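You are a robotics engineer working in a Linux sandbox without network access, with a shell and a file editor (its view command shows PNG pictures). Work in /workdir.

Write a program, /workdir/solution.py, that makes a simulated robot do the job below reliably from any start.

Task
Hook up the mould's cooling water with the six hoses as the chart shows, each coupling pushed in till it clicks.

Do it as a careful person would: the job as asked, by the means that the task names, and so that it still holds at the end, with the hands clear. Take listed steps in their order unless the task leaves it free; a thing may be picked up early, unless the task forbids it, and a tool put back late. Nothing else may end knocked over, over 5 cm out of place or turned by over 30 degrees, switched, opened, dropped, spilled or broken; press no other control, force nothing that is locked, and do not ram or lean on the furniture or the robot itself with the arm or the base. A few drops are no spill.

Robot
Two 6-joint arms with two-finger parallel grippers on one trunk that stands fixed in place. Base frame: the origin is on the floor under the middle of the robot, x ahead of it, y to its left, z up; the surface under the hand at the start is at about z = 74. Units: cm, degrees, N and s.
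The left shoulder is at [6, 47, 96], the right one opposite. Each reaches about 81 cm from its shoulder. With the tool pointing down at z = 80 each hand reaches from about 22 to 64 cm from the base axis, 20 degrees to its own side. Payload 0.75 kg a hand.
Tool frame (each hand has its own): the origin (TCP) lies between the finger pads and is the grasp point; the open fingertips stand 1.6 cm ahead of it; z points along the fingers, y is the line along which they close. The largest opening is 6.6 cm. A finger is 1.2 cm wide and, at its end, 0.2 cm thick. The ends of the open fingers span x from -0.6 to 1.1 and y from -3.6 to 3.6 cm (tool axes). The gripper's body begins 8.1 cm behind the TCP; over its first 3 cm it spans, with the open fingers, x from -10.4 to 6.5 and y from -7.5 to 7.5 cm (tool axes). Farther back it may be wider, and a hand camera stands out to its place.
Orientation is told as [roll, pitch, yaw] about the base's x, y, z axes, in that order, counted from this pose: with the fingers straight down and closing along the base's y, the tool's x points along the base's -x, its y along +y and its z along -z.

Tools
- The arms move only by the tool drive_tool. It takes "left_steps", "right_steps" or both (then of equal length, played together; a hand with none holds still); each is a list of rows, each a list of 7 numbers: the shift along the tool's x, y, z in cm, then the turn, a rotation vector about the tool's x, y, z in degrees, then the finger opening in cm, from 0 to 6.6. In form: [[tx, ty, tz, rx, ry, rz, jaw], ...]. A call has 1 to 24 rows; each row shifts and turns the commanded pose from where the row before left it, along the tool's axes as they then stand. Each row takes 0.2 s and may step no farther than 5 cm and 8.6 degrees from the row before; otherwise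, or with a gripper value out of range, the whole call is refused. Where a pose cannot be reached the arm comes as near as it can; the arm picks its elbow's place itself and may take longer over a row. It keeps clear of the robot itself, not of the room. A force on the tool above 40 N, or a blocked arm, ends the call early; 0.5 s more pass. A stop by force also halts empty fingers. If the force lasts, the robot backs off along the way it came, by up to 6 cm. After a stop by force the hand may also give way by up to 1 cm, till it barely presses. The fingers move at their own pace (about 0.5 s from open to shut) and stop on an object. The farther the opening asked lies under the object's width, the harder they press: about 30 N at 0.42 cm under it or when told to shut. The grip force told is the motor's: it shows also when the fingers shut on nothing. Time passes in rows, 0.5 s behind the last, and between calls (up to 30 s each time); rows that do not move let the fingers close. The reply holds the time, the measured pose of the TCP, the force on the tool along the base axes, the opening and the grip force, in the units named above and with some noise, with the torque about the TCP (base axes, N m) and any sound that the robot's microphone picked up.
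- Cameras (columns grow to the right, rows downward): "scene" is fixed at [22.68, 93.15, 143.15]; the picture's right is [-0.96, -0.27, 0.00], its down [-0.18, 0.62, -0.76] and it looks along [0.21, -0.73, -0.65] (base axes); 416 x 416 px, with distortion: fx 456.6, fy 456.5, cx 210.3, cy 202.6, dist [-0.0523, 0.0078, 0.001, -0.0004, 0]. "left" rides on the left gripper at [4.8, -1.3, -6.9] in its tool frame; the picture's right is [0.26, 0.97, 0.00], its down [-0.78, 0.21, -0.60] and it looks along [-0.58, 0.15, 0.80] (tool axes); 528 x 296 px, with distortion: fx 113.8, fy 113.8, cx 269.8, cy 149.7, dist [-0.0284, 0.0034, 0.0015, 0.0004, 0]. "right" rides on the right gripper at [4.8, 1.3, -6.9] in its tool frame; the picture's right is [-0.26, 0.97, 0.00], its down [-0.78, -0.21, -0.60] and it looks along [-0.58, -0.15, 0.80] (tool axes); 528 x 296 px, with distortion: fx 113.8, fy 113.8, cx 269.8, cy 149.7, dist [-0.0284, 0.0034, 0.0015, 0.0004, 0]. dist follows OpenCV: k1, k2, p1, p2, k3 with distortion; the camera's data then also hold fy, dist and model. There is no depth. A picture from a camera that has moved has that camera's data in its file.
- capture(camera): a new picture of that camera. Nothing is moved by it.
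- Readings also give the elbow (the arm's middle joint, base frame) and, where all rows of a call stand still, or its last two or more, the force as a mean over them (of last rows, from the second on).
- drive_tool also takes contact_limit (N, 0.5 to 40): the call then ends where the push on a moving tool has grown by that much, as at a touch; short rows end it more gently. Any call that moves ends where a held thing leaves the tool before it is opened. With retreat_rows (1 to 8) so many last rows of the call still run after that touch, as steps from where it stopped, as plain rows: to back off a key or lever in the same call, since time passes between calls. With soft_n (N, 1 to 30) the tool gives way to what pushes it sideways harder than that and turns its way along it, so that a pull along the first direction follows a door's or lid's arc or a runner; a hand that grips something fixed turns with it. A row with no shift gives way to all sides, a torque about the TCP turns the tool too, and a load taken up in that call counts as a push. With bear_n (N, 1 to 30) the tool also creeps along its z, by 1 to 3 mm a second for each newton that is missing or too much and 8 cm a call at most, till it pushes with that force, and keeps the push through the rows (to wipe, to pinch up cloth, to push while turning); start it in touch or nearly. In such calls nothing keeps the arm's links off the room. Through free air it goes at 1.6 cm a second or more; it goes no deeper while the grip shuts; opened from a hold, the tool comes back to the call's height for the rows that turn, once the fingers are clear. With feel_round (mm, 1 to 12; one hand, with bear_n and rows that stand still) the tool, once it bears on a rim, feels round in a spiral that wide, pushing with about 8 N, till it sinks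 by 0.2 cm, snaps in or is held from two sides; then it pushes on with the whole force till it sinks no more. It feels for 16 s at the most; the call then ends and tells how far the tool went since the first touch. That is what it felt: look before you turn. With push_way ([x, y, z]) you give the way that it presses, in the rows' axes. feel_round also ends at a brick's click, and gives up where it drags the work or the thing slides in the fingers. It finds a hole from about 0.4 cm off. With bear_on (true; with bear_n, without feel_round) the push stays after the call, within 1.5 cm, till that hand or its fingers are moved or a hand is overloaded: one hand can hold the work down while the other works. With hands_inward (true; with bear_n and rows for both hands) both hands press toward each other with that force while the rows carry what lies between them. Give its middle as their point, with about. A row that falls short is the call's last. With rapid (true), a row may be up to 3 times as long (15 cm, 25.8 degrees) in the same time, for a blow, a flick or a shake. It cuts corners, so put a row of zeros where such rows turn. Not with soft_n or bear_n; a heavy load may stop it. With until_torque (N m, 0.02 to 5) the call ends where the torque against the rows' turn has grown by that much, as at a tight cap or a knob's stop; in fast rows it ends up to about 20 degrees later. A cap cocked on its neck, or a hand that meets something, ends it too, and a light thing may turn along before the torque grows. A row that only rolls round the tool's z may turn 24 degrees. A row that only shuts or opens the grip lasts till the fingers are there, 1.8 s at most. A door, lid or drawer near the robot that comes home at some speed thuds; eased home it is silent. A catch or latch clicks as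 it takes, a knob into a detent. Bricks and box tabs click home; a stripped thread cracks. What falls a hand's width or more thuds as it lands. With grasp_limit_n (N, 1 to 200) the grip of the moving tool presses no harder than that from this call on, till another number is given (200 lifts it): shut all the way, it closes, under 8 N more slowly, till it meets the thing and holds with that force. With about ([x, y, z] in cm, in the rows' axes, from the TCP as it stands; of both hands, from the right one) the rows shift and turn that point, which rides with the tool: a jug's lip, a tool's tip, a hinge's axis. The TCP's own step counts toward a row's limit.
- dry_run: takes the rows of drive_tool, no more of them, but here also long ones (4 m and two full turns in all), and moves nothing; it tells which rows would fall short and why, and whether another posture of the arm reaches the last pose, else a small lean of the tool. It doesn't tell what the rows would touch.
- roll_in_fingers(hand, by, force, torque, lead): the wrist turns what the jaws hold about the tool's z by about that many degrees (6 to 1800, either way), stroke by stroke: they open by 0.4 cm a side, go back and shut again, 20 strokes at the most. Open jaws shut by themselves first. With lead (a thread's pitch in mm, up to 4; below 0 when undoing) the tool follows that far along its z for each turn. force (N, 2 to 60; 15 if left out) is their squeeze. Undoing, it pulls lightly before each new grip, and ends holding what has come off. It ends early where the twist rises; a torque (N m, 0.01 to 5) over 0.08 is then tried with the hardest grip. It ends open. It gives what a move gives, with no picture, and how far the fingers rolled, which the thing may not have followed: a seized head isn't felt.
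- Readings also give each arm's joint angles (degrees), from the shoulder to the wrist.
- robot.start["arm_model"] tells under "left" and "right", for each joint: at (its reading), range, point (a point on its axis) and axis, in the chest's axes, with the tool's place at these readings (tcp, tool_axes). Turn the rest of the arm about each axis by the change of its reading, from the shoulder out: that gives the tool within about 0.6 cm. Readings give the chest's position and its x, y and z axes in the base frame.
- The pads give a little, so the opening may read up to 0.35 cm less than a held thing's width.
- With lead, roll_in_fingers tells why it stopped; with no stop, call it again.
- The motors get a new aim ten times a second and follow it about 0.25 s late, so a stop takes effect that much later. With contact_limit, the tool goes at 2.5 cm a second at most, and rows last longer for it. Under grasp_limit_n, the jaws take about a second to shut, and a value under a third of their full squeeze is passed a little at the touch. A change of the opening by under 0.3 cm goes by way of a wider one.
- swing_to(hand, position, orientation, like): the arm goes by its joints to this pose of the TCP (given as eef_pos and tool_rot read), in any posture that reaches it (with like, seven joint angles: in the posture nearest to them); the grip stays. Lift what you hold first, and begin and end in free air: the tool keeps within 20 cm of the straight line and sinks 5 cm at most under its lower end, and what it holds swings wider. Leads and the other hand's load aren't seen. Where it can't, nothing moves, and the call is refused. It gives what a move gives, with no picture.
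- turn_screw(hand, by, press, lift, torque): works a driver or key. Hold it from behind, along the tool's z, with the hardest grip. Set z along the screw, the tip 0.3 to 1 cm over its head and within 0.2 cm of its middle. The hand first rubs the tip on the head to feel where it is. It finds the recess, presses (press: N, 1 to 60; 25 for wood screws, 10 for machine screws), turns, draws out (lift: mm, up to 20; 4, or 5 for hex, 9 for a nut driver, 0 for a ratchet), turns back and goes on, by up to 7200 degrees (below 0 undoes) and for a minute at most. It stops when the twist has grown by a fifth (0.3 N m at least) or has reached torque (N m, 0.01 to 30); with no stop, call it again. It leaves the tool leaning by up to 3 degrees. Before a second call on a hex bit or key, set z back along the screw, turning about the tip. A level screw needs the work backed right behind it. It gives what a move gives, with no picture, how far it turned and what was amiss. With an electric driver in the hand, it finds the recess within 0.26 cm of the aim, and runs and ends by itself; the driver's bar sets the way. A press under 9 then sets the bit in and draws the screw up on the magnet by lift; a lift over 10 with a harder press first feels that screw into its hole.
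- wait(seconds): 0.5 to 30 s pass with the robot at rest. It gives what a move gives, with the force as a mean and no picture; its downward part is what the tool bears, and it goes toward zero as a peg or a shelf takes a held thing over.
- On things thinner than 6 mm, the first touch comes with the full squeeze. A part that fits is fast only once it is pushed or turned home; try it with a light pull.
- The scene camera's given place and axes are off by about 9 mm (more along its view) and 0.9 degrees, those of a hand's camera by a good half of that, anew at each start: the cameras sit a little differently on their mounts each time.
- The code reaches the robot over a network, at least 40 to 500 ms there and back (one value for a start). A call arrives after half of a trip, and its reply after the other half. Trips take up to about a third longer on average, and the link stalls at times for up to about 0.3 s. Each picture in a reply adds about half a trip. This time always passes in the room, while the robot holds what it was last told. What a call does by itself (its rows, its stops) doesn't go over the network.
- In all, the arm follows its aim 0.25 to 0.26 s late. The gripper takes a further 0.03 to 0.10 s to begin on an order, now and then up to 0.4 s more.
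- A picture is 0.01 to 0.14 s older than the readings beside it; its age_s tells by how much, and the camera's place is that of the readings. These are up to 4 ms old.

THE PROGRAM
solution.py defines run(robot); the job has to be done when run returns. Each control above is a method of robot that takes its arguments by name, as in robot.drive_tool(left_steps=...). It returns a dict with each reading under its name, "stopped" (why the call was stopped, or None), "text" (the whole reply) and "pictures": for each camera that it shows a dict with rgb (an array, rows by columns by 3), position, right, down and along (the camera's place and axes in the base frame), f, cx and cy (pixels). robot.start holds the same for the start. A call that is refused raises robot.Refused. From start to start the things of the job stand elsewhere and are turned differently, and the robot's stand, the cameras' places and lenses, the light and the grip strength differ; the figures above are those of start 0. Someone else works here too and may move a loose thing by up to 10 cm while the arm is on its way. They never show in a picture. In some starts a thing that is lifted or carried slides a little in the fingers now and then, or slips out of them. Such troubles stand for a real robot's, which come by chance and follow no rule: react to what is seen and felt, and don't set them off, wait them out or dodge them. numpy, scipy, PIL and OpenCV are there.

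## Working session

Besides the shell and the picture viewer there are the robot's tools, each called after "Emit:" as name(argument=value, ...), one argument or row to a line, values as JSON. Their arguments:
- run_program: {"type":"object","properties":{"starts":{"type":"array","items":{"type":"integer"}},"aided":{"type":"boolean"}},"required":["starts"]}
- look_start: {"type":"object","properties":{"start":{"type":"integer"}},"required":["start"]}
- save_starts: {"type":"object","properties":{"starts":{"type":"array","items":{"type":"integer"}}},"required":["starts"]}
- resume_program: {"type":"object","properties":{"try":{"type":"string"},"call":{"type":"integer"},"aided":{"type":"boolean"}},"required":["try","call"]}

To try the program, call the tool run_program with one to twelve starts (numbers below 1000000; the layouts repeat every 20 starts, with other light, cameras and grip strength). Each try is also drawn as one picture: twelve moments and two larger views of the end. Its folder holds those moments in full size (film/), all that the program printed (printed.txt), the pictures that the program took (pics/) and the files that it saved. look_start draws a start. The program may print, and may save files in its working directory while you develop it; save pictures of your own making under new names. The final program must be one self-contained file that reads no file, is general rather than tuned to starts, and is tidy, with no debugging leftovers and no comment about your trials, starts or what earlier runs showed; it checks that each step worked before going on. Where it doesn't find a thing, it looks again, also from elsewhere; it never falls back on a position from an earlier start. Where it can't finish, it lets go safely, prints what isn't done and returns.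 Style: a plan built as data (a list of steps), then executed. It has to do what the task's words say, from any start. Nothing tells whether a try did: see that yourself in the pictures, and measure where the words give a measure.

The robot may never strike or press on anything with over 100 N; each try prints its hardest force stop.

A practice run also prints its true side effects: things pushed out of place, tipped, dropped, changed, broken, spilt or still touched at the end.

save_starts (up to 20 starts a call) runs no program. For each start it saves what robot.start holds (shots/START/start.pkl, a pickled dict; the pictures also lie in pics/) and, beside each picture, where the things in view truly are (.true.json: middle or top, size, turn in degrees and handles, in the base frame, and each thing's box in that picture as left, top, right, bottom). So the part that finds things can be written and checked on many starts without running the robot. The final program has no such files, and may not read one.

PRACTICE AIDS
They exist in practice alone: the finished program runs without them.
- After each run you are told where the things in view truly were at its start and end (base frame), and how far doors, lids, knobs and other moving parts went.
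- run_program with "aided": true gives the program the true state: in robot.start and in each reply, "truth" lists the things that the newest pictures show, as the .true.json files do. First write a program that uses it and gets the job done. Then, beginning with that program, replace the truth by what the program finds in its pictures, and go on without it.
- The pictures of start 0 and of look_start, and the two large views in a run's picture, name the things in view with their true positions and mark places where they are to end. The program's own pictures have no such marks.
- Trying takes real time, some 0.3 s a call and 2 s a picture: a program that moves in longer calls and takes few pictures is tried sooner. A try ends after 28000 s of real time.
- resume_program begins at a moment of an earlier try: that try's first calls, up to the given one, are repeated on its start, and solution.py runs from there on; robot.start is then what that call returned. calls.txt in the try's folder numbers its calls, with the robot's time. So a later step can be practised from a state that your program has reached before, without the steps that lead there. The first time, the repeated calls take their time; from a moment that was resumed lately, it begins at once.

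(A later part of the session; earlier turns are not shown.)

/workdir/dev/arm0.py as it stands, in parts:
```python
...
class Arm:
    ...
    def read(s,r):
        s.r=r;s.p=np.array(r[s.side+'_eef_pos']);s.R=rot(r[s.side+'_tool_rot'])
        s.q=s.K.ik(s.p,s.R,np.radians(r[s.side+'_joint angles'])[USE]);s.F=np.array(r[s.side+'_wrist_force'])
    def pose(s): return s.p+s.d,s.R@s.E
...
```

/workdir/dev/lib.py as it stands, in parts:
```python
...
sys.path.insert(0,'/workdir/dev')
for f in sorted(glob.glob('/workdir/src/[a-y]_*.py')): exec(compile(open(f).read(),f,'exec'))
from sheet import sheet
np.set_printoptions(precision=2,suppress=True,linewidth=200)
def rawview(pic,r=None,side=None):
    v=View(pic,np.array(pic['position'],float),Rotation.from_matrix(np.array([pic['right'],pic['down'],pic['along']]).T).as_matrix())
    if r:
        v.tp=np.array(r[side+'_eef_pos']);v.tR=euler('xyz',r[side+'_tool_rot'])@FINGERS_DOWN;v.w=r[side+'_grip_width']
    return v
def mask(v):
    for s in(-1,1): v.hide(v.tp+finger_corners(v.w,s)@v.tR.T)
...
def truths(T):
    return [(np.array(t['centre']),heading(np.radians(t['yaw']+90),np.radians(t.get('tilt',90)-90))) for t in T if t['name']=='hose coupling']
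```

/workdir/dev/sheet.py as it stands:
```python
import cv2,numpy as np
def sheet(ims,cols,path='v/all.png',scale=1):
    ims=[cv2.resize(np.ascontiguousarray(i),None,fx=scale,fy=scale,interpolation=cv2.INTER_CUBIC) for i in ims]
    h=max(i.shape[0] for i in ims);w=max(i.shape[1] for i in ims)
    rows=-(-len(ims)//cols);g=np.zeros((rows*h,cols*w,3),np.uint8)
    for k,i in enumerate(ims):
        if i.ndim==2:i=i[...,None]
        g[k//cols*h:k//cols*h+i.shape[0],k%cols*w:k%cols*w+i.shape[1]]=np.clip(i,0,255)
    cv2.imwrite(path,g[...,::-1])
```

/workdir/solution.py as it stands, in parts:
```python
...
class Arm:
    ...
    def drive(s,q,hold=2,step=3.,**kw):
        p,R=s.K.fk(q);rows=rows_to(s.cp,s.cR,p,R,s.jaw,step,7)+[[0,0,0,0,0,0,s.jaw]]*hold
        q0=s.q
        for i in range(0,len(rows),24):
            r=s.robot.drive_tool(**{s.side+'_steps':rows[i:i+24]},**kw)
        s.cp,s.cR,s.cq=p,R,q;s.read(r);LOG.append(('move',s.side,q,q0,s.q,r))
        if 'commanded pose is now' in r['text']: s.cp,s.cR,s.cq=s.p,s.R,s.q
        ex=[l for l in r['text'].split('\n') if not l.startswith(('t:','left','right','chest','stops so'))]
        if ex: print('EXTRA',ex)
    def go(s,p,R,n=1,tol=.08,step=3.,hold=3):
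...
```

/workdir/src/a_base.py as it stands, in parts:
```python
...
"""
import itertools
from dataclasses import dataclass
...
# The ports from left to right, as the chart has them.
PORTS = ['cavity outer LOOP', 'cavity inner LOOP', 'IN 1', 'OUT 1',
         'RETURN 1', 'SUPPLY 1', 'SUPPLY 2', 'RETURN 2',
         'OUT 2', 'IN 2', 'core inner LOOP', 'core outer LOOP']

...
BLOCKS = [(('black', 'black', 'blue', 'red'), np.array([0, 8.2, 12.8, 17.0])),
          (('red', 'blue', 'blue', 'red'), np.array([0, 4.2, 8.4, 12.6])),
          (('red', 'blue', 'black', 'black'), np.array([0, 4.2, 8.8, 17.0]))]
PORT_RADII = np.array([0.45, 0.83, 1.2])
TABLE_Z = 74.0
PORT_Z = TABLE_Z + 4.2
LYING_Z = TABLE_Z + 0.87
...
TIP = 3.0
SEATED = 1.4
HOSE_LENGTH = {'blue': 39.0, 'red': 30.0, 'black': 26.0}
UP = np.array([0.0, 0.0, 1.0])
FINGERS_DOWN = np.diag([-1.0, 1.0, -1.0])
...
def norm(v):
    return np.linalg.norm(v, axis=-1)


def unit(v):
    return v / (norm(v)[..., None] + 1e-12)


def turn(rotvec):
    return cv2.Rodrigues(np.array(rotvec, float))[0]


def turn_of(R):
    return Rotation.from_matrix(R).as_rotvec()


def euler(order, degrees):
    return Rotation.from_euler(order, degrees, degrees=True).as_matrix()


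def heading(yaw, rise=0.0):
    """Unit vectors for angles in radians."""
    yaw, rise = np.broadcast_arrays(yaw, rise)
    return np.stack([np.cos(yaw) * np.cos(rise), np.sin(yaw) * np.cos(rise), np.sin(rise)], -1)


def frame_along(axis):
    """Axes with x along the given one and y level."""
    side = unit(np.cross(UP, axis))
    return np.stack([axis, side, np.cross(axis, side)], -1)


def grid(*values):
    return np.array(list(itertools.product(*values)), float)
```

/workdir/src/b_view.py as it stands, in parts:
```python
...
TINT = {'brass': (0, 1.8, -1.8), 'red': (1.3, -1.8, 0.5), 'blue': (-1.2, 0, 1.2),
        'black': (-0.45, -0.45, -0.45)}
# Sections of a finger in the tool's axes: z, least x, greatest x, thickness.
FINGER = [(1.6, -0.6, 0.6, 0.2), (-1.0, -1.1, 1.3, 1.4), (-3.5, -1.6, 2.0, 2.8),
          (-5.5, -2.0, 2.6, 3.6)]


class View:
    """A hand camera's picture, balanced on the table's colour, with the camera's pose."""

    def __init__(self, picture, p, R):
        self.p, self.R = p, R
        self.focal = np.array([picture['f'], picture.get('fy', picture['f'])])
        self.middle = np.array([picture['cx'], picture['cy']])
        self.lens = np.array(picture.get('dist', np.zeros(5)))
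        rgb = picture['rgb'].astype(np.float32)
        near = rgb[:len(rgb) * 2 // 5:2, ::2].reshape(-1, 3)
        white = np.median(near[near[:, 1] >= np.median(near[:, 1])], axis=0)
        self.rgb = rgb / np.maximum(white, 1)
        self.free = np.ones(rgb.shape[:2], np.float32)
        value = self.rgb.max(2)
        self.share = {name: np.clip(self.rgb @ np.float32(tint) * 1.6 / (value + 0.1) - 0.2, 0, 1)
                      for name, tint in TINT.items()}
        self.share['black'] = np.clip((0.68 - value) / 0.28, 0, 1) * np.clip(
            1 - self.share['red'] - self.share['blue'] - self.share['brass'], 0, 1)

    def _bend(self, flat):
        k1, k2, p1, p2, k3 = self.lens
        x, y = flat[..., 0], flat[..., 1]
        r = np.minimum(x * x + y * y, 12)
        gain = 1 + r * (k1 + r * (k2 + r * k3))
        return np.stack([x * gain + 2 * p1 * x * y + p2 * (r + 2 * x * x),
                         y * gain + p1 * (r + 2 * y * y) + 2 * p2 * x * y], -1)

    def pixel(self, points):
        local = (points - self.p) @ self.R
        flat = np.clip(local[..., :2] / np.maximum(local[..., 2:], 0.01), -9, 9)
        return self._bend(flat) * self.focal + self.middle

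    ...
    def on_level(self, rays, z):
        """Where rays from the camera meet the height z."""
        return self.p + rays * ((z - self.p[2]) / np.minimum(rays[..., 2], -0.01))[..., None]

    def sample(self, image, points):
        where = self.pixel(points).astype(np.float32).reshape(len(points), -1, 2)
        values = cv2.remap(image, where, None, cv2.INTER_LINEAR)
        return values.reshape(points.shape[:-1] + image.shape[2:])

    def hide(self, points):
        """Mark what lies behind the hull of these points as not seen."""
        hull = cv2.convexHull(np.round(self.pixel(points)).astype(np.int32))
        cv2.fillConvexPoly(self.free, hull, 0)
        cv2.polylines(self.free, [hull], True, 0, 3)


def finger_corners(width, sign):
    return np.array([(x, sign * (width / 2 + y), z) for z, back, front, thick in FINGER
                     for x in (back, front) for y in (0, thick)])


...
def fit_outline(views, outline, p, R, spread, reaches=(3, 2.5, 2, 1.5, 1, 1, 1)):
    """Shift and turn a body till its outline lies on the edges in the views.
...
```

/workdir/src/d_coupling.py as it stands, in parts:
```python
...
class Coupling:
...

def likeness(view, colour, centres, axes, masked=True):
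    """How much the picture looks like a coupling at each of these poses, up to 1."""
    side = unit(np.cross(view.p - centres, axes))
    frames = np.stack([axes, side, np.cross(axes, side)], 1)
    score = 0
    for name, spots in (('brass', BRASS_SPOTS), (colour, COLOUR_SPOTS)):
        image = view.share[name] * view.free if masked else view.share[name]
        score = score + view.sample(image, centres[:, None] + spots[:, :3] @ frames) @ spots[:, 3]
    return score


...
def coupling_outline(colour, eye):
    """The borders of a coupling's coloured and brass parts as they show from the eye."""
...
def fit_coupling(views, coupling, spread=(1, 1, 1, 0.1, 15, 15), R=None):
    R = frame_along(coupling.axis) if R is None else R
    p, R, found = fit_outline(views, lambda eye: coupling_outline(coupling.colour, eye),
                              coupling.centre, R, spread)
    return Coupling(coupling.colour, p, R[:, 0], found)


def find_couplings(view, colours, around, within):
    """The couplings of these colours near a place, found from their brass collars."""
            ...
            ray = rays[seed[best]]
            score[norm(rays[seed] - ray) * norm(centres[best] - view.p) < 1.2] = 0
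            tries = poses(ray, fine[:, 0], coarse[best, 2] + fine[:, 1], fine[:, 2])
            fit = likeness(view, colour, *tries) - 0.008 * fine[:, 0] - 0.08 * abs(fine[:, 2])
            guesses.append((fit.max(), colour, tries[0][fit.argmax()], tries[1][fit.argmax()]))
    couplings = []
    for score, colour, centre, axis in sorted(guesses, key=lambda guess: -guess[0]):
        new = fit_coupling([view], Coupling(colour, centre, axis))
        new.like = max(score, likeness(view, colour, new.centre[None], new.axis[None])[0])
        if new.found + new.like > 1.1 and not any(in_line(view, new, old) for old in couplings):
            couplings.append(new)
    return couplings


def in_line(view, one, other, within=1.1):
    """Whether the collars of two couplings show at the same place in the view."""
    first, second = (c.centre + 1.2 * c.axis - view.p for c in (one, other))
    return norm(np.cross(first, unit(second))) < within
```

```bash
cd /workdir && python3 - <<'E'
import re
s=open('src/b_view.py').read()
s=s.replace('''FINGER = [(1.6, -0.6, 0.6, 0.2), (-1.0, -1.1, 1.3, 1.4), (-3.5, -1.6, 2.0, 2.8),
          (-5.5, -2.0, 2.6, 3.6)]
''','''FINGER = [(1.6, -0.1, 0.8, 0.3), (-1.0, -0.9, 1.35, 1.4), (-3.5, -1.6, 1.9, 2.8),
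          (-5.5, -2.0, 2.2, 3.6)]
# The finger's edges that a hand camera sees: two points on each and the way outward.
FINGER_EDGES = np.array([[(-0.15, 0.04, 1.2), (-1.33, 0.37, -2.0), (0, -1, 0)],
                         [(0.89, 0.53, 1.2), (1.3, 1.36, -0.8), (1, 1, 0)]])
''')
s=s.replace('''    def __init__(self, picture, p, R):
        self.p, self.R = p, R
''','''    def __init__(self, picture, hand_p, hand_R, width):
        self.hand_p, self.hand_R, self.width = hand_p, hand_R, width
        axes = np.array([picture['right'], picture['down'], picture['along']]).T
        self.mount_p = (np.array(picture['position']) - hand_p) @ hand_R
        self.mount_R = hand_R.T @ Rotation.from_matrix(axes).as_matrix()
        self.place(hand_p, hand_R)
''')
s=s.replace('''    def _bend(self''','''    def place(self, tool_p, tool_R):
        """Put the camera where it is when the tool has this pose."""
        self.p, self.R = tool_p + tool_R @ self.mount_p, tool_R @ self.mount_R

    def _bend(self''')
s+='''def find_mount_error(views):
    """How far the fingers show from where the camera's given place has them."""
    view = copy.copy(views[0])
    view.rgb = np.max([other.rgb for other in views], axis=0)
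    view.free = np.ones_like(view.free)
    view.place(np.zeros(3), np.eye(3))

    def outline(eye):
        points, normals = [], []
        for sign, (start, end, outward) in itertools.product((-1, 1), FINGER_EDGES):
            line = (np.linspace(start, end, 12) + [0, view.width / 2, 0]) * [1, sign, 1]
            across = unit(np.cross(line[-1] - line[0], line - eye))
            points.append(line)
            normals.append(across * np.sign(across @ (outward * [1, sign, 1]))[:, None])
        return np.vstack(points), np.vstack(normals), np.tile(TINT['black'], (48, 1))

    points, normals, _ = outline(view.p)
    shifts = grid(*[np.arange(-1.6, 1.7, 0.2)] * 3)[:, None]
    dark = np.clip((0.7 - view.rgb.max(2)) / 0.25, 0, 1)
    contrast = sum(weight * view.sample(dark, shifts + points + gap * normals).mean(1)
                   for gap, weight in ((-0.15, 3), (0.15, -1), (0.5, -1), (0.9, -1)))
    return fit_outline([view], outline, shifts[contrast.argmax(), 0], np.eye(3),
                       (1, 1, 1, 0.3, 0.3, 0.4), (4, 3, 2, 1.5, 1))[0]


'''
open('src/b_view.py','w').write(s)
s=open('src/a_base.py').read().replace('import itertools','import copy\nimport itertools');open('src/a_base.py','w').write(s)
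s=open('dev/lib.py').read()
s=re.sub(r'def rawview.*?    return v\n','''def rawview(pic,r,side):
    v=View(pic,np.array(r[side+'_eef_pos']),euler('xyz',r[side+'_tool_rot'])@FINGERS_DOWN,r[side+'_grip_width'])
    v.tp,v.tR,v.w=v.hand_p,v.hand_R,v.width
    return v
''',s,flags=re.S);open('dev/lib.py','w').write(s)
E
cat > src/c_ports.py <<'E'
# ---------------------------------------------------------------- ports

RING_LOOK = {'red': (1.1, 0.23, 0.2), 'blue': (0.17, 0.45, 1.03), 'black': (0.17, 0.17, 0.17)}
OPPONENT = np.float32([[0.33, 0.33, 0.33], [0.9, -0.9, 0], [0.45, 0.45, -0.9]])


def port_template(colour, radius):
    half = int(radius * 1.3 + 1)
    distance = np.hypot(*np.mgrid[-half:half + 1, -half:half + 1])
    image = np.ones(distance.shape + (3,))
    looks = [(0.13, 0.13, 0.13), (1.15, 0.9, 0.42), RING_LOOK[colour]]
    for ring, look in zip(PORT_RADII[::-1], looks[::-1]):
        cover = ndtr((ring / PORT_RADII[2] * radius - distance) / 1.1)[..., None]
        image += cover * (look - image)
    return image.astype(np.float32) @ OPPONENT.T


def port_outline(colour, eye):
    angle = np.linspace(0, 2 * np.pi, 24, endpoint=False)
    outward = np.tile(np.c_[0 * angle, np.cos(angle), np.sin(angle)], (3, 1))
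    points = outward * np.repeat(PORT_RADII, len(angle))[:, None]
    hole, brass, ring = (np.array(TINT[name]) for name in ('black', 'brass', colour))
    tints = np.repeat([hole - brass, brass - ring, ring], len(angle), axis=0)
    return points, unit(np.cross(np.cross([1, 0, 0], outward), points - eye)), tints


def fit_port(views, colour, place, axis, spread=(1.5, 1, 1, 0.1, 1, 2), reaches=(2, 1.5, 1, 1)):
    place, _, found = fit_outline(views, lambda eye: port_outline(colour, eye), place,
                                  frame_along(axis), spread, reaches)
    return place, found


def find_rings(view):
    """The open ports in a view, from left to right: their colours and rough places."""
    scale, hits = 130, []
    across, down = np.meshgrid(np.arange(-240, 241) / scale, np.arange(0, 190) / scale)
    for ahead in heading(np.array([-0.28, 0, 0.28])):
        rays = ahead + across[..., None] * np.cross(ahead, UP) - down[..., None] * UP
        image = view.sample(view.rgb, view.p + rays) @ OPPONENT.T
        for radius, colour in itertools.product(4.2 * 1.17 ** np.arange(9), RING_LOOK):
            template = port_template(colour, radius)
            size = len(template)
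            match = cv2.matchTemplate(image, template, cv2.TM_CCOEFF_NORMED)
            peaks = (match > 0.7) & (match == cv2.dilate(match, np.ones((5, 5))))
            hits += [(match[y, x], colour, ahead,
                      rays[y + size // 2, x + size // 2] * scale * PORT_RADII[2] / radius)
                     for y, x in zip(*np.nonzero(peaks))
                     if image[y:y + size, x:x + size, 2].std() > 0.03]
    rings = []
    for _, colour, ahead, way in sorted(hits, key=lambda hit: -hit[0]):
        if all(norm(np.cross(place - view.p, unit(way))) > 1 for _, place in rings):
            place, _ = fit_port([view], colour, view.p + way, ahead, (2, 2, 2, 0.1, 5, 15), [1] * 4)
            rings.append((colour, place))
    return sorted(rings, key=lambda ring: -unit((ring[1] - view.p)[:2])[1])


def match_block(view, rings, block):
    """The four rings that make up a block and its pose (x, y, yaw), or None."""
    colours, offsets = BLOCKS[block]
    best, least = None, 25
    for chosen in itertools.combinations(rings, 4):
        if any((seen == 'red') != (due == 'red') for (seen, _), due in zip(chosen, colours)):
            continue
        rows, sides = [], []
        for (_, place), offset in zip(chosen, offsets):
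            along = np.outer(unit(place - view.p), unit(place - view.p))
            weight = ((np.eye(3) - along) / 0.004 + along / 0.05) / norm(place - view.p)
            rows.append(np.c_[weight, weight * offset])
            sides.append(weight @ place)
        line, misfit = np.linalg.lstsq(np.vstack(rows), np.hstack(sides), rcond=None)[:2]
        cost = misfit[0] + ((norm(line[3:]) - 1) / 0.05) ** 2 + (line[5] / 0.1) ** 2
        if cost < least:
            best, least = (chosen, (line[0], line[1], np.arctan2(line[3], -line[4]))), cost
    return best


def port_poses(blocks):
    """The mouths of the twelve ports and their axes, which point into the blocks."""
    axes = np.repeat(heading(blocks[:, 2]), 4, axis=0)
    first = np.repeat(np.c_[blocks[:, :2], [PORT_Z] * 3], 4, axis=0)
    offsets = np.hstack([offsets for _, offsets in BLOCKS])
    return first + offsets[:, None] * np.cross(axes, UP), axes


def adjust_survey(sights):
    """Fit the blocks' poses and each hand's error to the sights: (hand, view, rings).

    The result is the poses and, for each hand, the shift and the turn in its own axes from
    where it is read to where it is; or None while a block has not been seen whole.
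    """
    guesses, pairs = [[], [], []], []
    for _, view, rings in sights:
        pairs.append({})
        for block in range(3):
            match = match_block(view, rings, block)
            if match:
                guesses[block].append(match[1])
                pairs[-1].update({4 * block + i: view.pixel(ring[1])
                                  for i, ring in enumerate(match[0])})
    if not all(guesses):
        return None
    spread = np.r_[np.tile([0.6, 0.6, 0.6, 0.05, 0.05, 0.05], 2),
                   np.tile([0.2, 0.2, 0.25, 0.009, 0.009, 0.009], len(sights))]

    def expected(x, index):
        hand, view = sights[index][0], copy.copy(sights[index][1])
        error = x[9:].reshape(-1, 6)[[hand, 2 + index]].sum(0)
        view.place(view.hand_p + error[:3], view.hand_R @ turn(error[3:]))
        return view.pixel(port_poses(x[:9].reshape(3, 3))[0])

    def misfit(x):
        return np.hstack([x[9:] / spread] + [
            (expected(x, index)[list(pair)] - list(pair.values())).ravel() / 0.25
            for index, pair in enumerate(pairs) if pair])

    x = np.r_[np.ravel([np.median(guess, axis=0) for guess in guesses]), 0 * spread]
    x = least_squares(misfit, x, x_scale='jac', max_nfev=8).x
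    for index, (_, view, rings) in enumerate(sights):
        due = expected(x, index)
        pixels = [view.pixel(place) for _, place in rings]
        pairs[index] = {norm(due - at).argmin(): at for at in pixels if norm(due - at).min() < 4}
    x = least_squares(misfit, x, x_scale='jac', loss='soft_l1', f_scale=3, max_nfev=15).x
    return x[:9].reshape(3, 3), x[9:21].reshape(2, 6)


E
cat > dev/t4.py <<'E'
from lib import *
OUT={}
for st in (1,5,7,10,14,16,18,19):
    s,L=pickle.load(open(f'runs/004_start{st}/log.pkl','rb'));t=time.time()
    V=[rawview(l[2],l[1],l[0]) for l in L]
    for h in(0,1):
        e=find_mount_error([v for v in V[7*h:7*h+7] if v.width>6])
        for v in V[7*h:7*h+7]: v.mount_p=v.mount_p-e;v.place(v.hand_p,v.hand_R);mask(v)
    S=[(i//7,v,find_rings(v)) for i,v in enumerate(V)];t1=time.time()
    b,e=adjust_survey([x for i,x in enumerate(S) if i%7 in(1,2,3,5)]);t2=time.time()
    # reference with true couplings
    T=np.array(list({tuple(c):0 for l in L for c,u in truths(l[3]) if c[2]<75}))
    obs=[]
    for h,v,rings in S:
        px=[v.pixel(r[1]) for r in rings];v.place(v.hand_p+e[h,:3],v.hand_R@turn(e[h,3:]));due=v.pixel(port_poses(b)[0])
        pr={norm(due-a).argmin():a for a in px if norm(due-a).min()<7}
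        cs=[c for c in find_couplings(v,RING_LOOK,v.tp,28) if c.found>.78]
        obs.append((pr,{norm(T-c.centre).argmin():v.pixel(c.centre) for c in cs if norm(T-c.centre).min()<2}))
    sp=np.r_[np.tile([1,1,1,.08,.08,.08],2),np.tile([.5,.5,.5,.025,.025,.025],14)]
    def res(x):
        P=port_poses(x[:9].reshape(3,3))[0]+[0,0,x[-1]];X=x[9:-1].reshape(-1,6);r=[x[9:-1]/sp]
        for i,((h,v,_),(pr,pc)) in enumerate(zip(S,obs)):
            er=X[h]+X[2+i];v.place(v.hand_p+er[:3],v.hand_R@turn(er[3:]))
            if pr: r.append((v.pixel(P[list(pr)])-list(pr.values())).ravel()/.25)
            if pc: r.append((v.pixel(T[list(pc)])-list(pc.values())).ravel()/.5)
        return np.hstack(r)
    o=least_squares(res,np.r_[b.ravel(),e.ravel(),np.zeros(85)],x_scale='jac',loss='soft_l1',f_scale=3,max_nfev=25);x=o.x;X=x[9:-1].reshape(-1,6)
    db=b-x[:9].reshape(3,3);db[:,2]*=57.3;k=np.array([1,1,1,57.3,57.3,57.3])
    print(st,f'{t1-t:.1f} {t2-t1:.1f} rms {o.fun.std():.2f} dz {x[-1]:.2f}',db.ravel())
    for h in(0,1): print('   ref',X[h]*k,'err',(e[h]-X[h])*k,'sd',X[2+7*h:9+7*h].std(0)*k)
    OUT[st]=(x[:9].reshape(3,3),X,[(len(a),len(c)) for a,c in obs])
pickle.dump(OUT,open('dev/ba2.pkl','wb'))
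print(np.mean([o[1][2:] for o in OUT.values()],0)*k)
E
python3 dev/t4.py
```

```text
1 33.8 2.4 rms 2.97 dz 0.16 [-0.2   0.48  1.05  0.25  0.59  1.08 -0.8   2.21  5.52]
   ref [ 0.16  0.52 -0.17  0.21  0.97  1.18] err [ 0.16  0.34 -0.2  -1.29 -0.04 -0.94] sd [0.21 1.16 0.15 0.7  0.64 0.35]
   ref [-0.6  -0.45 -0.31 -2.29  4.79  7.92] err [ 0.28 -0.42 -0.72 -2.04  0.17 -2.06] sd [0.75 0.87 0.48 1.24 0.95 1.25]
5 30.0 2.5 rms 1.24 dz -0.21 [ 0.36 -0.56 -0.53  0.14 -0.58 -0.02  0.12 -0.62 -0.  ]
   ref [ 0.01 -0.54 -0.13  0.82 -0.49  2.25] err [-0.14 -0.61 -0.06  0.15 -1.21  0.39] sd [0.25 0.12 0.06 0.48 0.48 0.09]
   ref [-0.6   1.    0.67 -2.16 -3.27 -5.4 ] err [ 0.73  0.16 -0.1   0.63  0.93 -0.65] sd [0.4  0.73 0.35 0.5  0.45 0.42]
7 41.4 5.2 rms 1.15 dz 0.04 [-0.46  0.08  0.24 -0.36  0.07  0.17 -0.28  0.04  0.06]
   ref [ 0.33  0.26  0.33 -1.22 -0.84 -0.02] err [-0.34 -0.2  -0.06  0.26 -0.32 -0.53] sd [0.19 0.53 0.29 0.81 0.57 0.56]
   ref [ 0.29 -0.11 -0.13  1.39 -0.56 -3.85] err [-0.28  0.04  0.01 -0.07 -0.44 -0.19] sd [0.08 0.07 0.1  0.42 0.67 0.35]
10 29.5 1.8 rms 1.96 dz 0.03 [-0.1  -0.84 -0.3  -0.27 -0.77  0.08 -0.27 -0.74 -0.  ]
   ref [ 0.19  0.64 -0.09 -0.7   0.74  2.23] err [ 0.   -0.71 -0.14 -0.12  0.11  0.18] sd [0.19 0.23 0.22 0.38 0.35 0.51]
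   ref [-0.24  1.02  0.65  1.69 -2.02  0.72] err [ 0.04 -0.95 -0.39 -1.3  -0.51  0.26] sd [0.43 0.93 1.36 1.95 1.22 0.47]
14 41.2 3.3 rms 0.98 dz -0.10 [ 0.38 -0.63  0.36  0.55 -0.69 -0.03  0.53 -0.69  0.08]
   ref [ 0.13 -0.15 -0.18  0.22 -0.53 -2.38] err [ 0.29 -0.71 -0.03  0.21 -0.31 -0.16] sd [0.1  0.09 0.07 0.36 0.27 0.19]
   ref [-0.2   1.77  0.69 -2.77 -1.68 -3.04] err [-0.23 -0.9  -0.18 -0.85 -0.67  1.13] sd [1.67 0.88 1.05 1.41 1.17 1.57]
16 35.2 1.7 rms 2.13 dz 0.07 [ 0.05  1.03  0.44  0.18  1.05  0.42  0.36  0.96 -0.07]
   ref [-0.46 -1.89 -0.07  1.95 -3.75  0.59] err [-0.15  1.6   0.32  0.94  1.4  -0.49] sd [0.38 1.57 2.51 1.32 5.18 1.37]
   ref [ 0.4  -0.21 -0.22  0.52  1.4  -1.12] err [ 0.21  0.5   0.01  0.44 -0.53 -0.5 ] sd [0.32 0.48 0.31 0.63 0.63 1.12]
18 31.0 2.5 rms 1.24 dz -0.01 [-0.14 -0.87 -0.52 -0.35 -0.98 -0.79 -0.61 -1.01 -0.79]
   ref [ 0.93  1.03 -0.48 -1.83  2.38 -1.69] err [-0.34 -0.53  0.22 -0.53 -0.93  0.89] sd [0.59 0.36 0.45 1.3  2.06 0.68]
   ref [ 0.13  0.18  0.3   0.62 -0.7  -3.19] err [-0.72 -0.68 -0.25 -0.22 -0.44  0.66] sd [0.12 0.24 0.35 0.8  0.47 0.34]
19 25.1 1.9 rms 1.79 dz 0.01 [ 0.31  0.13 -0.53  0.09  0.11 -0.57 -0.11  0.12 -0.38]
   ref [-0.63 -0.64 -0.28  3.83  0.93 -1.25] err [ 0.15  0.47  0.09 -0.31  0.62  0.69] sd [0.19 0.59 0.77 0.8  0.85 1.64]
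   ref [ 0.26 -0.06 -0.14  1.28 -0.18 -0.28] err [ 0.22  0.23  0.1   0.3  -0.02  0.45] sd [0.12 0.08 0.15 0.28 0.34 0.17]
[[ 0.22 -0.05 -1.14  0.18 -1.07 -0.27]
 [ 0.11  0.12  0.23 -0.09 -0.01  0.27]
 [-0.01  0.08  0.04  0.13 -0.03  0.09]
 [-0.05  0.07  0.05  0.02  0.1   0.01]
 [-0.01  0.06  0.02  0.04 -0.22  0.01]
 [-0.09 -0.   -0.09 -0.23 -0.03 -0.15]
 [-0.11 -0.48  0.1  -0.03  0.19  0.01]
 [ 0.48  0.21  0.17  0.43  1.08  0.13]
 [-0.03  0.15  0.66  0.25  0.3  -0.33]
 [-0.19 -0.1  -0.11 -0.32 -0.62  0.02]
 [-0.07  0.01 -0.02 -0.15 -0.26  0.33]
 [ 0.11 -0.07 -0.15 -0.06 -0.28  0.14]
 [ 0.01 -0.18 -0.22 -0.4  -0.25 -0.01]
 [ 0.    0.17  0.03  0.39  0.08 -0.4 ]]
```

```bash
cd /workdir && cat > dev/t4.py <<'E'
from lib import *
import os
cv2.setNumThreads(1)
OUT={}
for st in map(int,sys.argv[1:]):
    s,L=pickle.load(open(f'runs/004_start{st}/log.pkl','rb'));t=time.time()
    V=[rawview(l[2],l[1],l[0]) for l in L]
    for h in(0,1):
        e=find_mount_error([v for v in V[7*h:7*h+7] if v.width>6])
        for v in V[7*h:7*h+7]: v.mount_p=v.mount_p-e;v.place(v.hand_p,v.hand_R);mask(v)
    f=f'/tmp/rings{st}.pkl'
    if not os.path.exists(f): pickle.dump([find_rings(v) for v in V],open(f,'wb'))
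    S=[(i//7,v,r) for i,(v,r) in enumerate(zip(V,pickle.load(open(f,'rb'))))];t1=time.time()
    b,e=adjust_survey([x for i,x in enumerate(S) if i%7 in(1,2,3,5)]);t2=time.time()
    obs=[]
    for (h,v,rings),l in zip(S,L):
        T=np.array([c for c,u in truths(l[3])]+[np.zeros(3)])
        px=[v.pixel(r[1]) for r in rings];v.place(v.hand_p+e[h,:3],v.hand_R@turn(e[h,3:]));due=v.pixel(port_poses(b)[0])
        pr={norm(due-a).argmin():a for a in px if norm(due-a).min()<7}
        cs=[c for c in find_couplings(v,RING_LOOK,v.tp,28) if c.found>.78 and v.pixel(c.centre-4*c.axis)[1]>3]
        obs.append((pr,[(T[norm(T-c.centre).argmin()],v.pixel(c.centre)) for c in cs if norm(T-c.centre).min()<2]))
    sp=np.r_[np.tile([1,1,1,.08,.08,.08],2),np.tile([.5,.5,.5,.025,.025,.025],14)]
    def res(x,full=False):
        P=port_poses(x[:9].reshape(3,3))[0]+[0,0,x[-1]];X=x[9:-1].reshape(-1,6);r=[x[9:-1]/sp]
        for i,((h,v,_),(pr,pc)) in enumerate(zip(S,obs)):
            er=X[h]+X[2+i];v.place(v.hand_p+er[:3],v.hand_R@turn(er[3:]))
            if pr:
                r.append((v.pixel(P[list(pr)])-list(pr.values())).ravel()/.25)
                if full and abs(r[-1]).max()>5: print('    port',i,list(map(int,pr)),r[-1]*.25)
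            if pc:
                r.append((v.pixel(np.array([p[0] for p in pc]))-[p[1] for p in pc]).ravel()/.5)
                if full and abs(r[-1]).max()>5: print('    coup',i,r[-1]*.5)
        return np.hstack(r)
    from scipy.optimize._numdiff import approx_derivative
    x=np.r_[b.ravel(),e.ravel(),np.zeros(85)]
    for sc in(30,10,5,3,3):
        r=res(x);J=approx_derivative(res,x,'2-point',abs_step=1e-5);w=1/np.sqrt(1+(r/sc)**2);w[:96]=1;x=x-np.linalg.lstsq(J*w[:,None],r*w,rcond=None)[0]
    X=x[9:-1].reshape(-1,6)
    db=b-x[:9].reshape(3,3);db[:,2]*=57.3;k=np.array([1,1,1,57.3,57.3,57.3])
    print(st,f'rms {res(x,True).std():.2f} dz {x[-1]:.2f}',db.ravel())
    for h in(0,1): print('   ref',X[h]*k,'err',(e[h]-X[h])*k,'sd',X[2+7*h:9+7*h].std(0)*k)
E
export OMP_NUM_THREADS=1 OPENBLAS_NUM_THREADS=1; python3 dev/t4.py 1 10 > /tmp/a & python3 dev/t4.py 14 16; wait; cat /tmp/a
```

```text
    port 7 [0, 4, 5, 6, 8] [ 0.13  0.   -3.16 -0.08 -0.78  0.05  0.25 -0.42  3.05  0.3 ]
14 rms 1.20 dz -0.05 [ 0.41 -0.63  0.27  0.53 -0.67  0.03  0.55 -0.69  0.07]
   ref [ 0.06 -0.15 -0.19  0.24 -0.74 -2.4 ] err [ 0.37 -0.71 -0.02  0.18 -0.11 -0.14] sd [0.08 0.09 0.06 0.36 0.19 0.18]
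   ref [-0.36  1.81  0.98 -2.35 -2.29 -2.84] err [-0.06 -0.95 -0.47 -1.27 -0.06  0.92] sd [0.71 0.83 0.74 1.46 0.8  1.17]
    port 0 [2, 3, 5, 6, 7, 8] [-2.68 -0.   -0.17  0.33  2.55 -0.56  3.74 -0.16  5.74  0.34 -0.58  7.63]
    port 6 [2, 3] [-1.42  0.11  1.32 -0.1 ]
    port 11 [2, 3, 9, 10, 11] [-0.06  0.02  0.06 -0.    2.1   1.32 -0.03 -0.26 -0.06 -0.08]
16 rms 2.69 dz 0.01 [0.04 1.03 0.45 0.2  1.05 0.37 0.35 1.   0.1 ]
   ref [-0.46 -1.65  0.26  2.11 -2.78  0.55] err [-0.16  1.37 -0.01  0.79  0.43 -0.45] sd [0.35 0.67 0.3  1.07 1.12 0.74]
   ref [ 0.37 -0.27 -0.29  0.43  1.34 -1.09] err [ 0.24  0.55  0.08  0.53 -0.46 -0.53] sd [0.31 0.46 0.33 0.69 0.61 1.1 ]
    coup 1 [ 0.49 -1.    0.3  -1.07  0.4  -0.99 11.67  0.45]
    coup 8 [-0.18 -0.92  3.37 -0.23]
    port 9 [5, 6, 7, 9] [  0.13  -0.05   0.07  -0.02  -0.09  -0.07 -10.33   6.84]
1 rms 3.64 dz 0.24 [-0.16  0.49  1.23  0.36  0.59  1.22 -0.65  2.16  5.62]
   ref [-0.04  0.66 -0.25  0.17  0.31  1.28] err [ 0.36  0.2  -0.12 -1.25  0.62 -1.04] sd [0.13 0.83 0.11 0.65 0.39 0.41]
   ref [-0.18 -0.52 -0.09 -1.91  6.43  7.8 ] err [-0.13 -0.34 -0.94 -2.41 -1.47 -1.94] sd [0.45 0.65 0.27 1.71 0.62 1.35]
    port 1 [6, 7, 8, 9, 10] [ 0.28  4.36 -0.25 -0.27  0.03 -0.04 -0.12  0.01  0.06  0.05]
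    port 7 [1, 2, 4, 5] [ 0.01  0.46 -0.26  0.07  2.79 -0.73  3.68 -1.01]
    coup 7 [-5.44  1.66 -4.44  0.11]
    coup 8 [-11.55   5.61  -0.29   0.59  -0.42  -0.68]
10 rms 2.24 dz 0.01 [-0.1  -0.85 -0.25 -0.24 -0.8   0.04 -0.25 -0.77 -0.1 ]
   ref [ 0.18  0.57 -0.18 -0.63  0.77  2.17] err [ 0.02 -0.64 -0.05 -0.19  0.08  0.24] sd [0.15 0.19 0.15 0.39 0.28 0.24]
   ref [-0.19  0.93  0.64  1.51 -2.03  0.62] err [-0.01 -0.86 -0.37 -1.12 -0.49  0.36] sd [0.4  0.47 0.88 1.22 0.73 0.52]
```

```bash
cd /workdir && python3 - <<'E'
s=open('src/c_ports.py').read()
a=s.index('    def expected(x, index):')
s=s[:a]+'''    def placed(x, index):
        hand, view = sights[index][0], copy.copy(sights[index][1])
        error = x[9:].reshape(-1, 6)[[hand, 2 + index]].sum(0)
        view.place(view.hand_p + error[:3], view.hand_R @ turn(error[3:]))
        return view

    def misfit(x):
        mouths = port_poses(x[:9].reshape(3, 3))[0]
        off = np.vstack([placed(x, index).pixel(mouths[list(pair)]) - list(pair.values())
                         for index, pair in enumerate(pairs) if pair])
        return np.r_[x[9:] / spread, off.ravel() / 0.25]

    x = np.r_[np.ravel([np.median(guess, axis=0) for guess in guesses]), 0 * spread]
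    for within in (1.2, 0.4, None):
        x = least_squares(misfit, x, x_scale='jac', loss='soft_l1', f_scale=4, max_nfev=20).x
        if within:
            pairs = [pair_rings(placed(x, index), x[:9].reshape(3, 3), within,
                                [(colour, view.pixel(place)) for colour, place in rings])
                     for index, (_, view, rings) in enumerate(sights)]
            if len(set().union(*pairs)) < len(PORTS):
                return None
    note('survey', [sorted(pair) for pair in pairs], misfit(x).std())  #DEV
    return x[:9].reshape(3, 3), x[9:21].reshape(2, 6)


'''
s=s.replace('''def adjust_survey(''','''def pair_rings(view, blocks, within, rings):
    """The pixel of each port that one of the rings (colour, pixel) clearly is."""
    mouths, axes = port_poses(blocks)
    pairs = {}
    for colour, pixel in rings:
        ray = view.ray(pixel)
        off = norm(np.cross(mouths - view.p, ray))
        port = int(off.argmin())
        if (off[port] < within and ray @ axes[port] > 0.5
                and (colour == 'red') == (PORT_COLOURS[port] == 'red')):
            pairs[port] = pixel
    return pairs if len(pairs) > 2 else {}


def adjust_survey(''')
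s=s.replace('''            place, _ = fit_port([view], colour, view.p + way, ahead, (2, 2, 2, 0.1, 5, 15), [1] * 4)
            rings.append((colour, place))
''','''            place, found = fit_port([view], colour, view.p + way, ahead, (2, 2, 2, 0.1, 5, 15),
                                    (1, 1, 1, 1))
            if found > 0.6:
                rings.append((colour, place))
''')
open('src/c_ports.py','w').write(s)
s=open('src/a_base.py').read()
s=s.replace("PORT_RADII =","PORT_COLOURS = [colour for colours, _ in BLOCKS for colour in colours]\nPORT_RADII =")
open('src/a_base.py','w').write(s)
s=open('src/d_coupling.py').read()
s=s.replace("new.like = max","score = max").replace("new.found + new.like","new.found + score")
s+='''def follow_hose(view, start, ends):
    """Follow the hose from a coupling. For each of the ends: how badly the picture agrees with
    a hose that leads there, and by how much that hose turns to the left on its way."""
    def tail(coupling):
        near, far = view.on_level(coupling.centre - np.outer([3.6, 4.6], coupling.axis) - view.p,
                                  LYING_Z)
        return near, np.arctan2(*(far - near)[1::-1])

    image = np.where(view.free > 0, np.minimum(1.3 * view.share[start.colour], 1), 0.7)
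    image = image.astype(np.float32)
    stride, length = 0.8, HOSE_LENGTH[start.colour] - 1.2
    bends = np.array([-0.45, -0.3, -0.2, -0.11, -0.04, 0, 0.04, 0.11, 0.2, 0.3, 0.45])
    place, first_yaw = tail(start)
    places, yaws, costs = place[None], np.array([first_yaw]), np.zeros(1)
    goals = [tail(end) for end in ends]
    best = [(np.inf, 0.0)] * len(ends)
    for gone in np.arange(stride, 1.3 * length, stride):
        yaws = (yaws[:, None] + bends).ravel()
        places = np.repeat(places, len(bends), axis=0) + stride * heading(yaws)
        costs = (costs[:, None] + 4 * bends ** 2).ravel() + 1 - view.sample(image, places)
        for i, (goal, yaw) in enumerate(goals):
            total = (costs + 3 * norm(places - goal) ** 2 + 8 * (1 + np.cos(yaws - yaw))
                     + ((gone / length - 1) / 0.12) ** 2)
            best[i] = min(best[i], (total.min(), yaws[total.argmin()] - first_yaw))
        order = costs.argsort()
        cells = np.round(np.c_[places[:, :2] / 0.25, yaws / 0.08]) @ [1e6, 1e3, 1]
        keep = order[np.sort(np.unique(cells[order], return_index=True)[1])[:700]]
        places, yaws, costs = places[keep], yaws[keep], costs[keep]
    return best


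def find_held(view, tool_p, tool_R, colour):
    """The coupling between the fingers, in the tool's axes."""
    tries = grid(np.arange(-2.6, 1.7, 0.15), np.arange(0.3, 1.9, 0.15),
                 np.radians(np.arange(-40, 55, 5)))
    axes = np.c_[-np.cos(tries[:, 2]), 0 * tries[:, 2], np.sin(tries[:, 2])]
    centres = np.outer(tries[:, 1], UP) + [0.3, 0, 0] - tries[:, :1] * axes
    centres, axes = tool_p + centres @ tool_R.T, axes @ tool_R.T
    view = copy.copy(view)
    view.free = np.ones_like(view.free)
    score = likeness(view, colour, centres, axes)
    fits = []
    for _ in range(4):
        best = score.argmax()
        R = np.c_[axes[best], tool_R[:, 1], np.cross(axes[best], tool_R[:, 1])]
        fits.append(fit_coupling([view], Coupling(colour, centres[best], axes[best]),
                                 (0.6, 0.1, 0.6, 0.1, 15, 2), R))
        score[(abs(tries - tries[best]) < (0.35, 0.35, 0.2)).all(1)] = -1
    held = max(fits, key=lambda fit: fit.found)
    return Coupling(colour, (held.centre - tool_p) @ tool_R, held.axis @ tool_R, held.found)


def clear_spot(view, coupling):
    """Where along a coupling the fingers can take it without a hose in their way."""
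    spots = np.array([-0.5, -1.0, 0.1, -2.4])
    beside = grid(spots, (-1, 1), (-0.5, 0, 0.5), (1.35, 1.7), (0.3, 0.8))
    local = np.c_[beside[:, 0] + beside[:, 2], beside[:, 1] * beside[:, 3], beside[:, 4]]
    things = np.max([view.share[colour] for colour in HOSE_LENGTH], axis=0) * view.free
    seen = view.sample(things, coupling.centre + local @ frame_along(coupling.axis).T)
    seen = (seen > 0.6).reshape(len(spots), 2, -1).mean(2)
    return spots[(2 * seen.min(1) + 0.4 * seen.sum(1) + [0, 0.15, 0.2, 0.6]).argmin()]


'''
s=s.replace('''def likeness(view, colour, centres, axes, masked=True):''','''def likeness(view, colour, centres, axes):''').replace("image = view.share[name] * view.free if masked else view.share[name]","image = view.share[name] * view.free")
open('src/d_coupling.py','w').write(s)
E
cat > src/e_arm.py <<'E'
# ---------------------------------------------------------------- arms

JOINTS = [0, 1, 3, 4, 5, 6]
OPEN = 6.6
# How far each joint gives, in radians for a N cm.
GIVE = np.radians(1 / np.array([3.5, 4.0, 6.5, 1.2, 3.0, 0.4])) / 100
LEAST_MOVE = np.radians([0.04, 0.05, 0.06, 0.12, 0.12, 0.4])


class Arm:
    """One arm. Its joints stop short of their aim, by friction and weight; this lag is learnt
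    for each joint and direction and added to the aim."""

    def __init__(self, robot, side):
        self.robot, self.side = robot, side
        model = robot.start['arm_model'][side]
        chest = np.array(robot.start['chest position'])
        self.home_q = np.radians(model['at'])[JOINTS]
        self.limits = np.radians(model['range'])[JOINTS]
        self.pivots = np.array(model['point'])[JOINTS] + chest
        self.axes = unit(np.array(model['axis'])[JOINTS])
        self.home_p = np.array(model['tcp']) + chest
        self.home_R = Rotation.from_matrix(np.array(model['tool_axes']).T).as_matrix()
        self.shoulder = self.pivots[1]
        self.sign = np.sign(self.shoulder[1])
        self.lag = np.radians([[-0.25, -1.7, -0.6, -0.4, -0.5, -0.3],
                               [0.25, 0.6, 0.6, 0.4, 0.3, 0.3]])
        self.shift, self.twist, self.mount_error = np.zeros(3), np.eye(3), np.zeros(3)
        self.jaw = OPEN
        self._read(robot.start)
        self.aim = self.q

    def _read(self, reply):
        self.read_p = np.array(reply[self.side + '_eef_pos'])
        self.read_R = euler('xyz', reply[self.side + '_tool_rot']) @ FINGERS_DOWN
        self.q = self._solve(self.read_p, self.read_R,
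                             np.radians(reply[self.side + '_joint angles'])[JOINTS])
        self.force = np.array(reply[self.side + '_wrist_force'])
        self.width = reply[self.side + '_grip_width']
        self.clicked = any(word in str(reply.get('heard')) for word in ('snap', 'click'))

    def _forward(self, q):
        """The tool's pose as it would be read at these joint angles, and its Jacobian."""
        R, t, axes, pivots = np.eye(3), np.zeros(3), [], []
        for axis, pivot, angle in zip(self.axes, self.pivots, q - self.home_q):
            axes.append(R @ axis)
            pivots.append(R @ pivot + t)
            R = R @ turn(axis * angle)
            t = pivots[-1] - R @ pivot
        p = R @ self.home_p + t
        return p, R @ self.home_R, np.c_[np.cross(axes, p - np.array(pivots)), axes].T

    def _solve(self, p, R, q):
        weight = np.array([1, 1, 1, 20, 20, 20])
        for _ in range(40):
            now_p, now_R, jacobian = self._forward(q)
            error = np.r_[p - now_p, turn_of(R @ now_R.T)] * weight
            if norm(error) < 1e-3:
                break
            jacobian = jacobian * weight[:, None]
            step = np.linalg.solve(jacobian.T @ jacobian + 0.05 * np.eye(6), jacobian.T @ error)
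            q = np.clip(q + step * min(1, 0.3 / (abs(step).max() + 1e-9)), *self.limits.T)
        return q

    def joints_for(self, p, R, near=None):
        return self._solve(p - self.shift, R @ self.twist.T, self.q if near is None else near)

    def pose(self):
        """Where the tool truly is."""
        return self.read_p + self.shift, self.read_R @ self.twist

    def stretch(self, p, R):
        """The distance from the shoulder to the wrist at this pose; the arm is 60 cm long."""
        return norm(p - self.shift - 20 * (R @ self.twist.T)[:, 2] - self.shoulder)

    def drive(self, aims, rest=0):
        """Lead the motors' aim through these joint angles. False if the call was stopped."""
        rows = []
        p, R, _ = self._forward(self.aim)
        for aim in aims:
            next_p, next_R, _ = self._forward(aim)
            shift, spin = next_p - p, turn_of(R.T @ next_R)
            count = int(max(norm(shift) / 4.9, np.degrees(norm(spin)) / 8.5)) + 1
            for _ in range(count):
                rows.append(np.r_[shift @ R / count, np.degrees(spin) / count, self.jaw].tolist())
                R = R @ turn(spin / count)
            p, self.aim = next_p, aim
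        rows += [[0, 0, 0, 0, 0, 0, self.jaw]] * rest
        for first in range(0, len(rows), 24):
            reply = self.robot.drive_tool(**{self.side + '_steps': rows[first:first + 24]})
            before = self.q  #DEV
            self._read(reply)
            log_move(self, before, aims, reply)  #DEV
            if reply['stopped'] or 'commanded pose is now' in reply['text']:
                self.aim = self.q
                return False
        return True

    def move(self, *poses, rest=0, learn=True):
        """Go through these poses in straight lines."""
        p, R = self.pose()
        path = [self.q]
        for next_p, next_R in poses:
            spin = turn_of(R.T @ next_R)
            count = int(max(norm(next_p - p) / 3.6, np.degrees(norm(spin)) / 7)) + 1
            shares = list(np.arange(1, count + 1) / count)
            if next_p is poses[-1][0] and norm(next_p - p) > 2:
                shares.insert(-1, 1 - 0.5 / norm(next_p - p))
            for share in sorted(shares):
                path.append(self.joints_for(p + share * (next_p - p), R @ turn(share * spin),
                                            path[-1]))
            p, R = next_p, next_R
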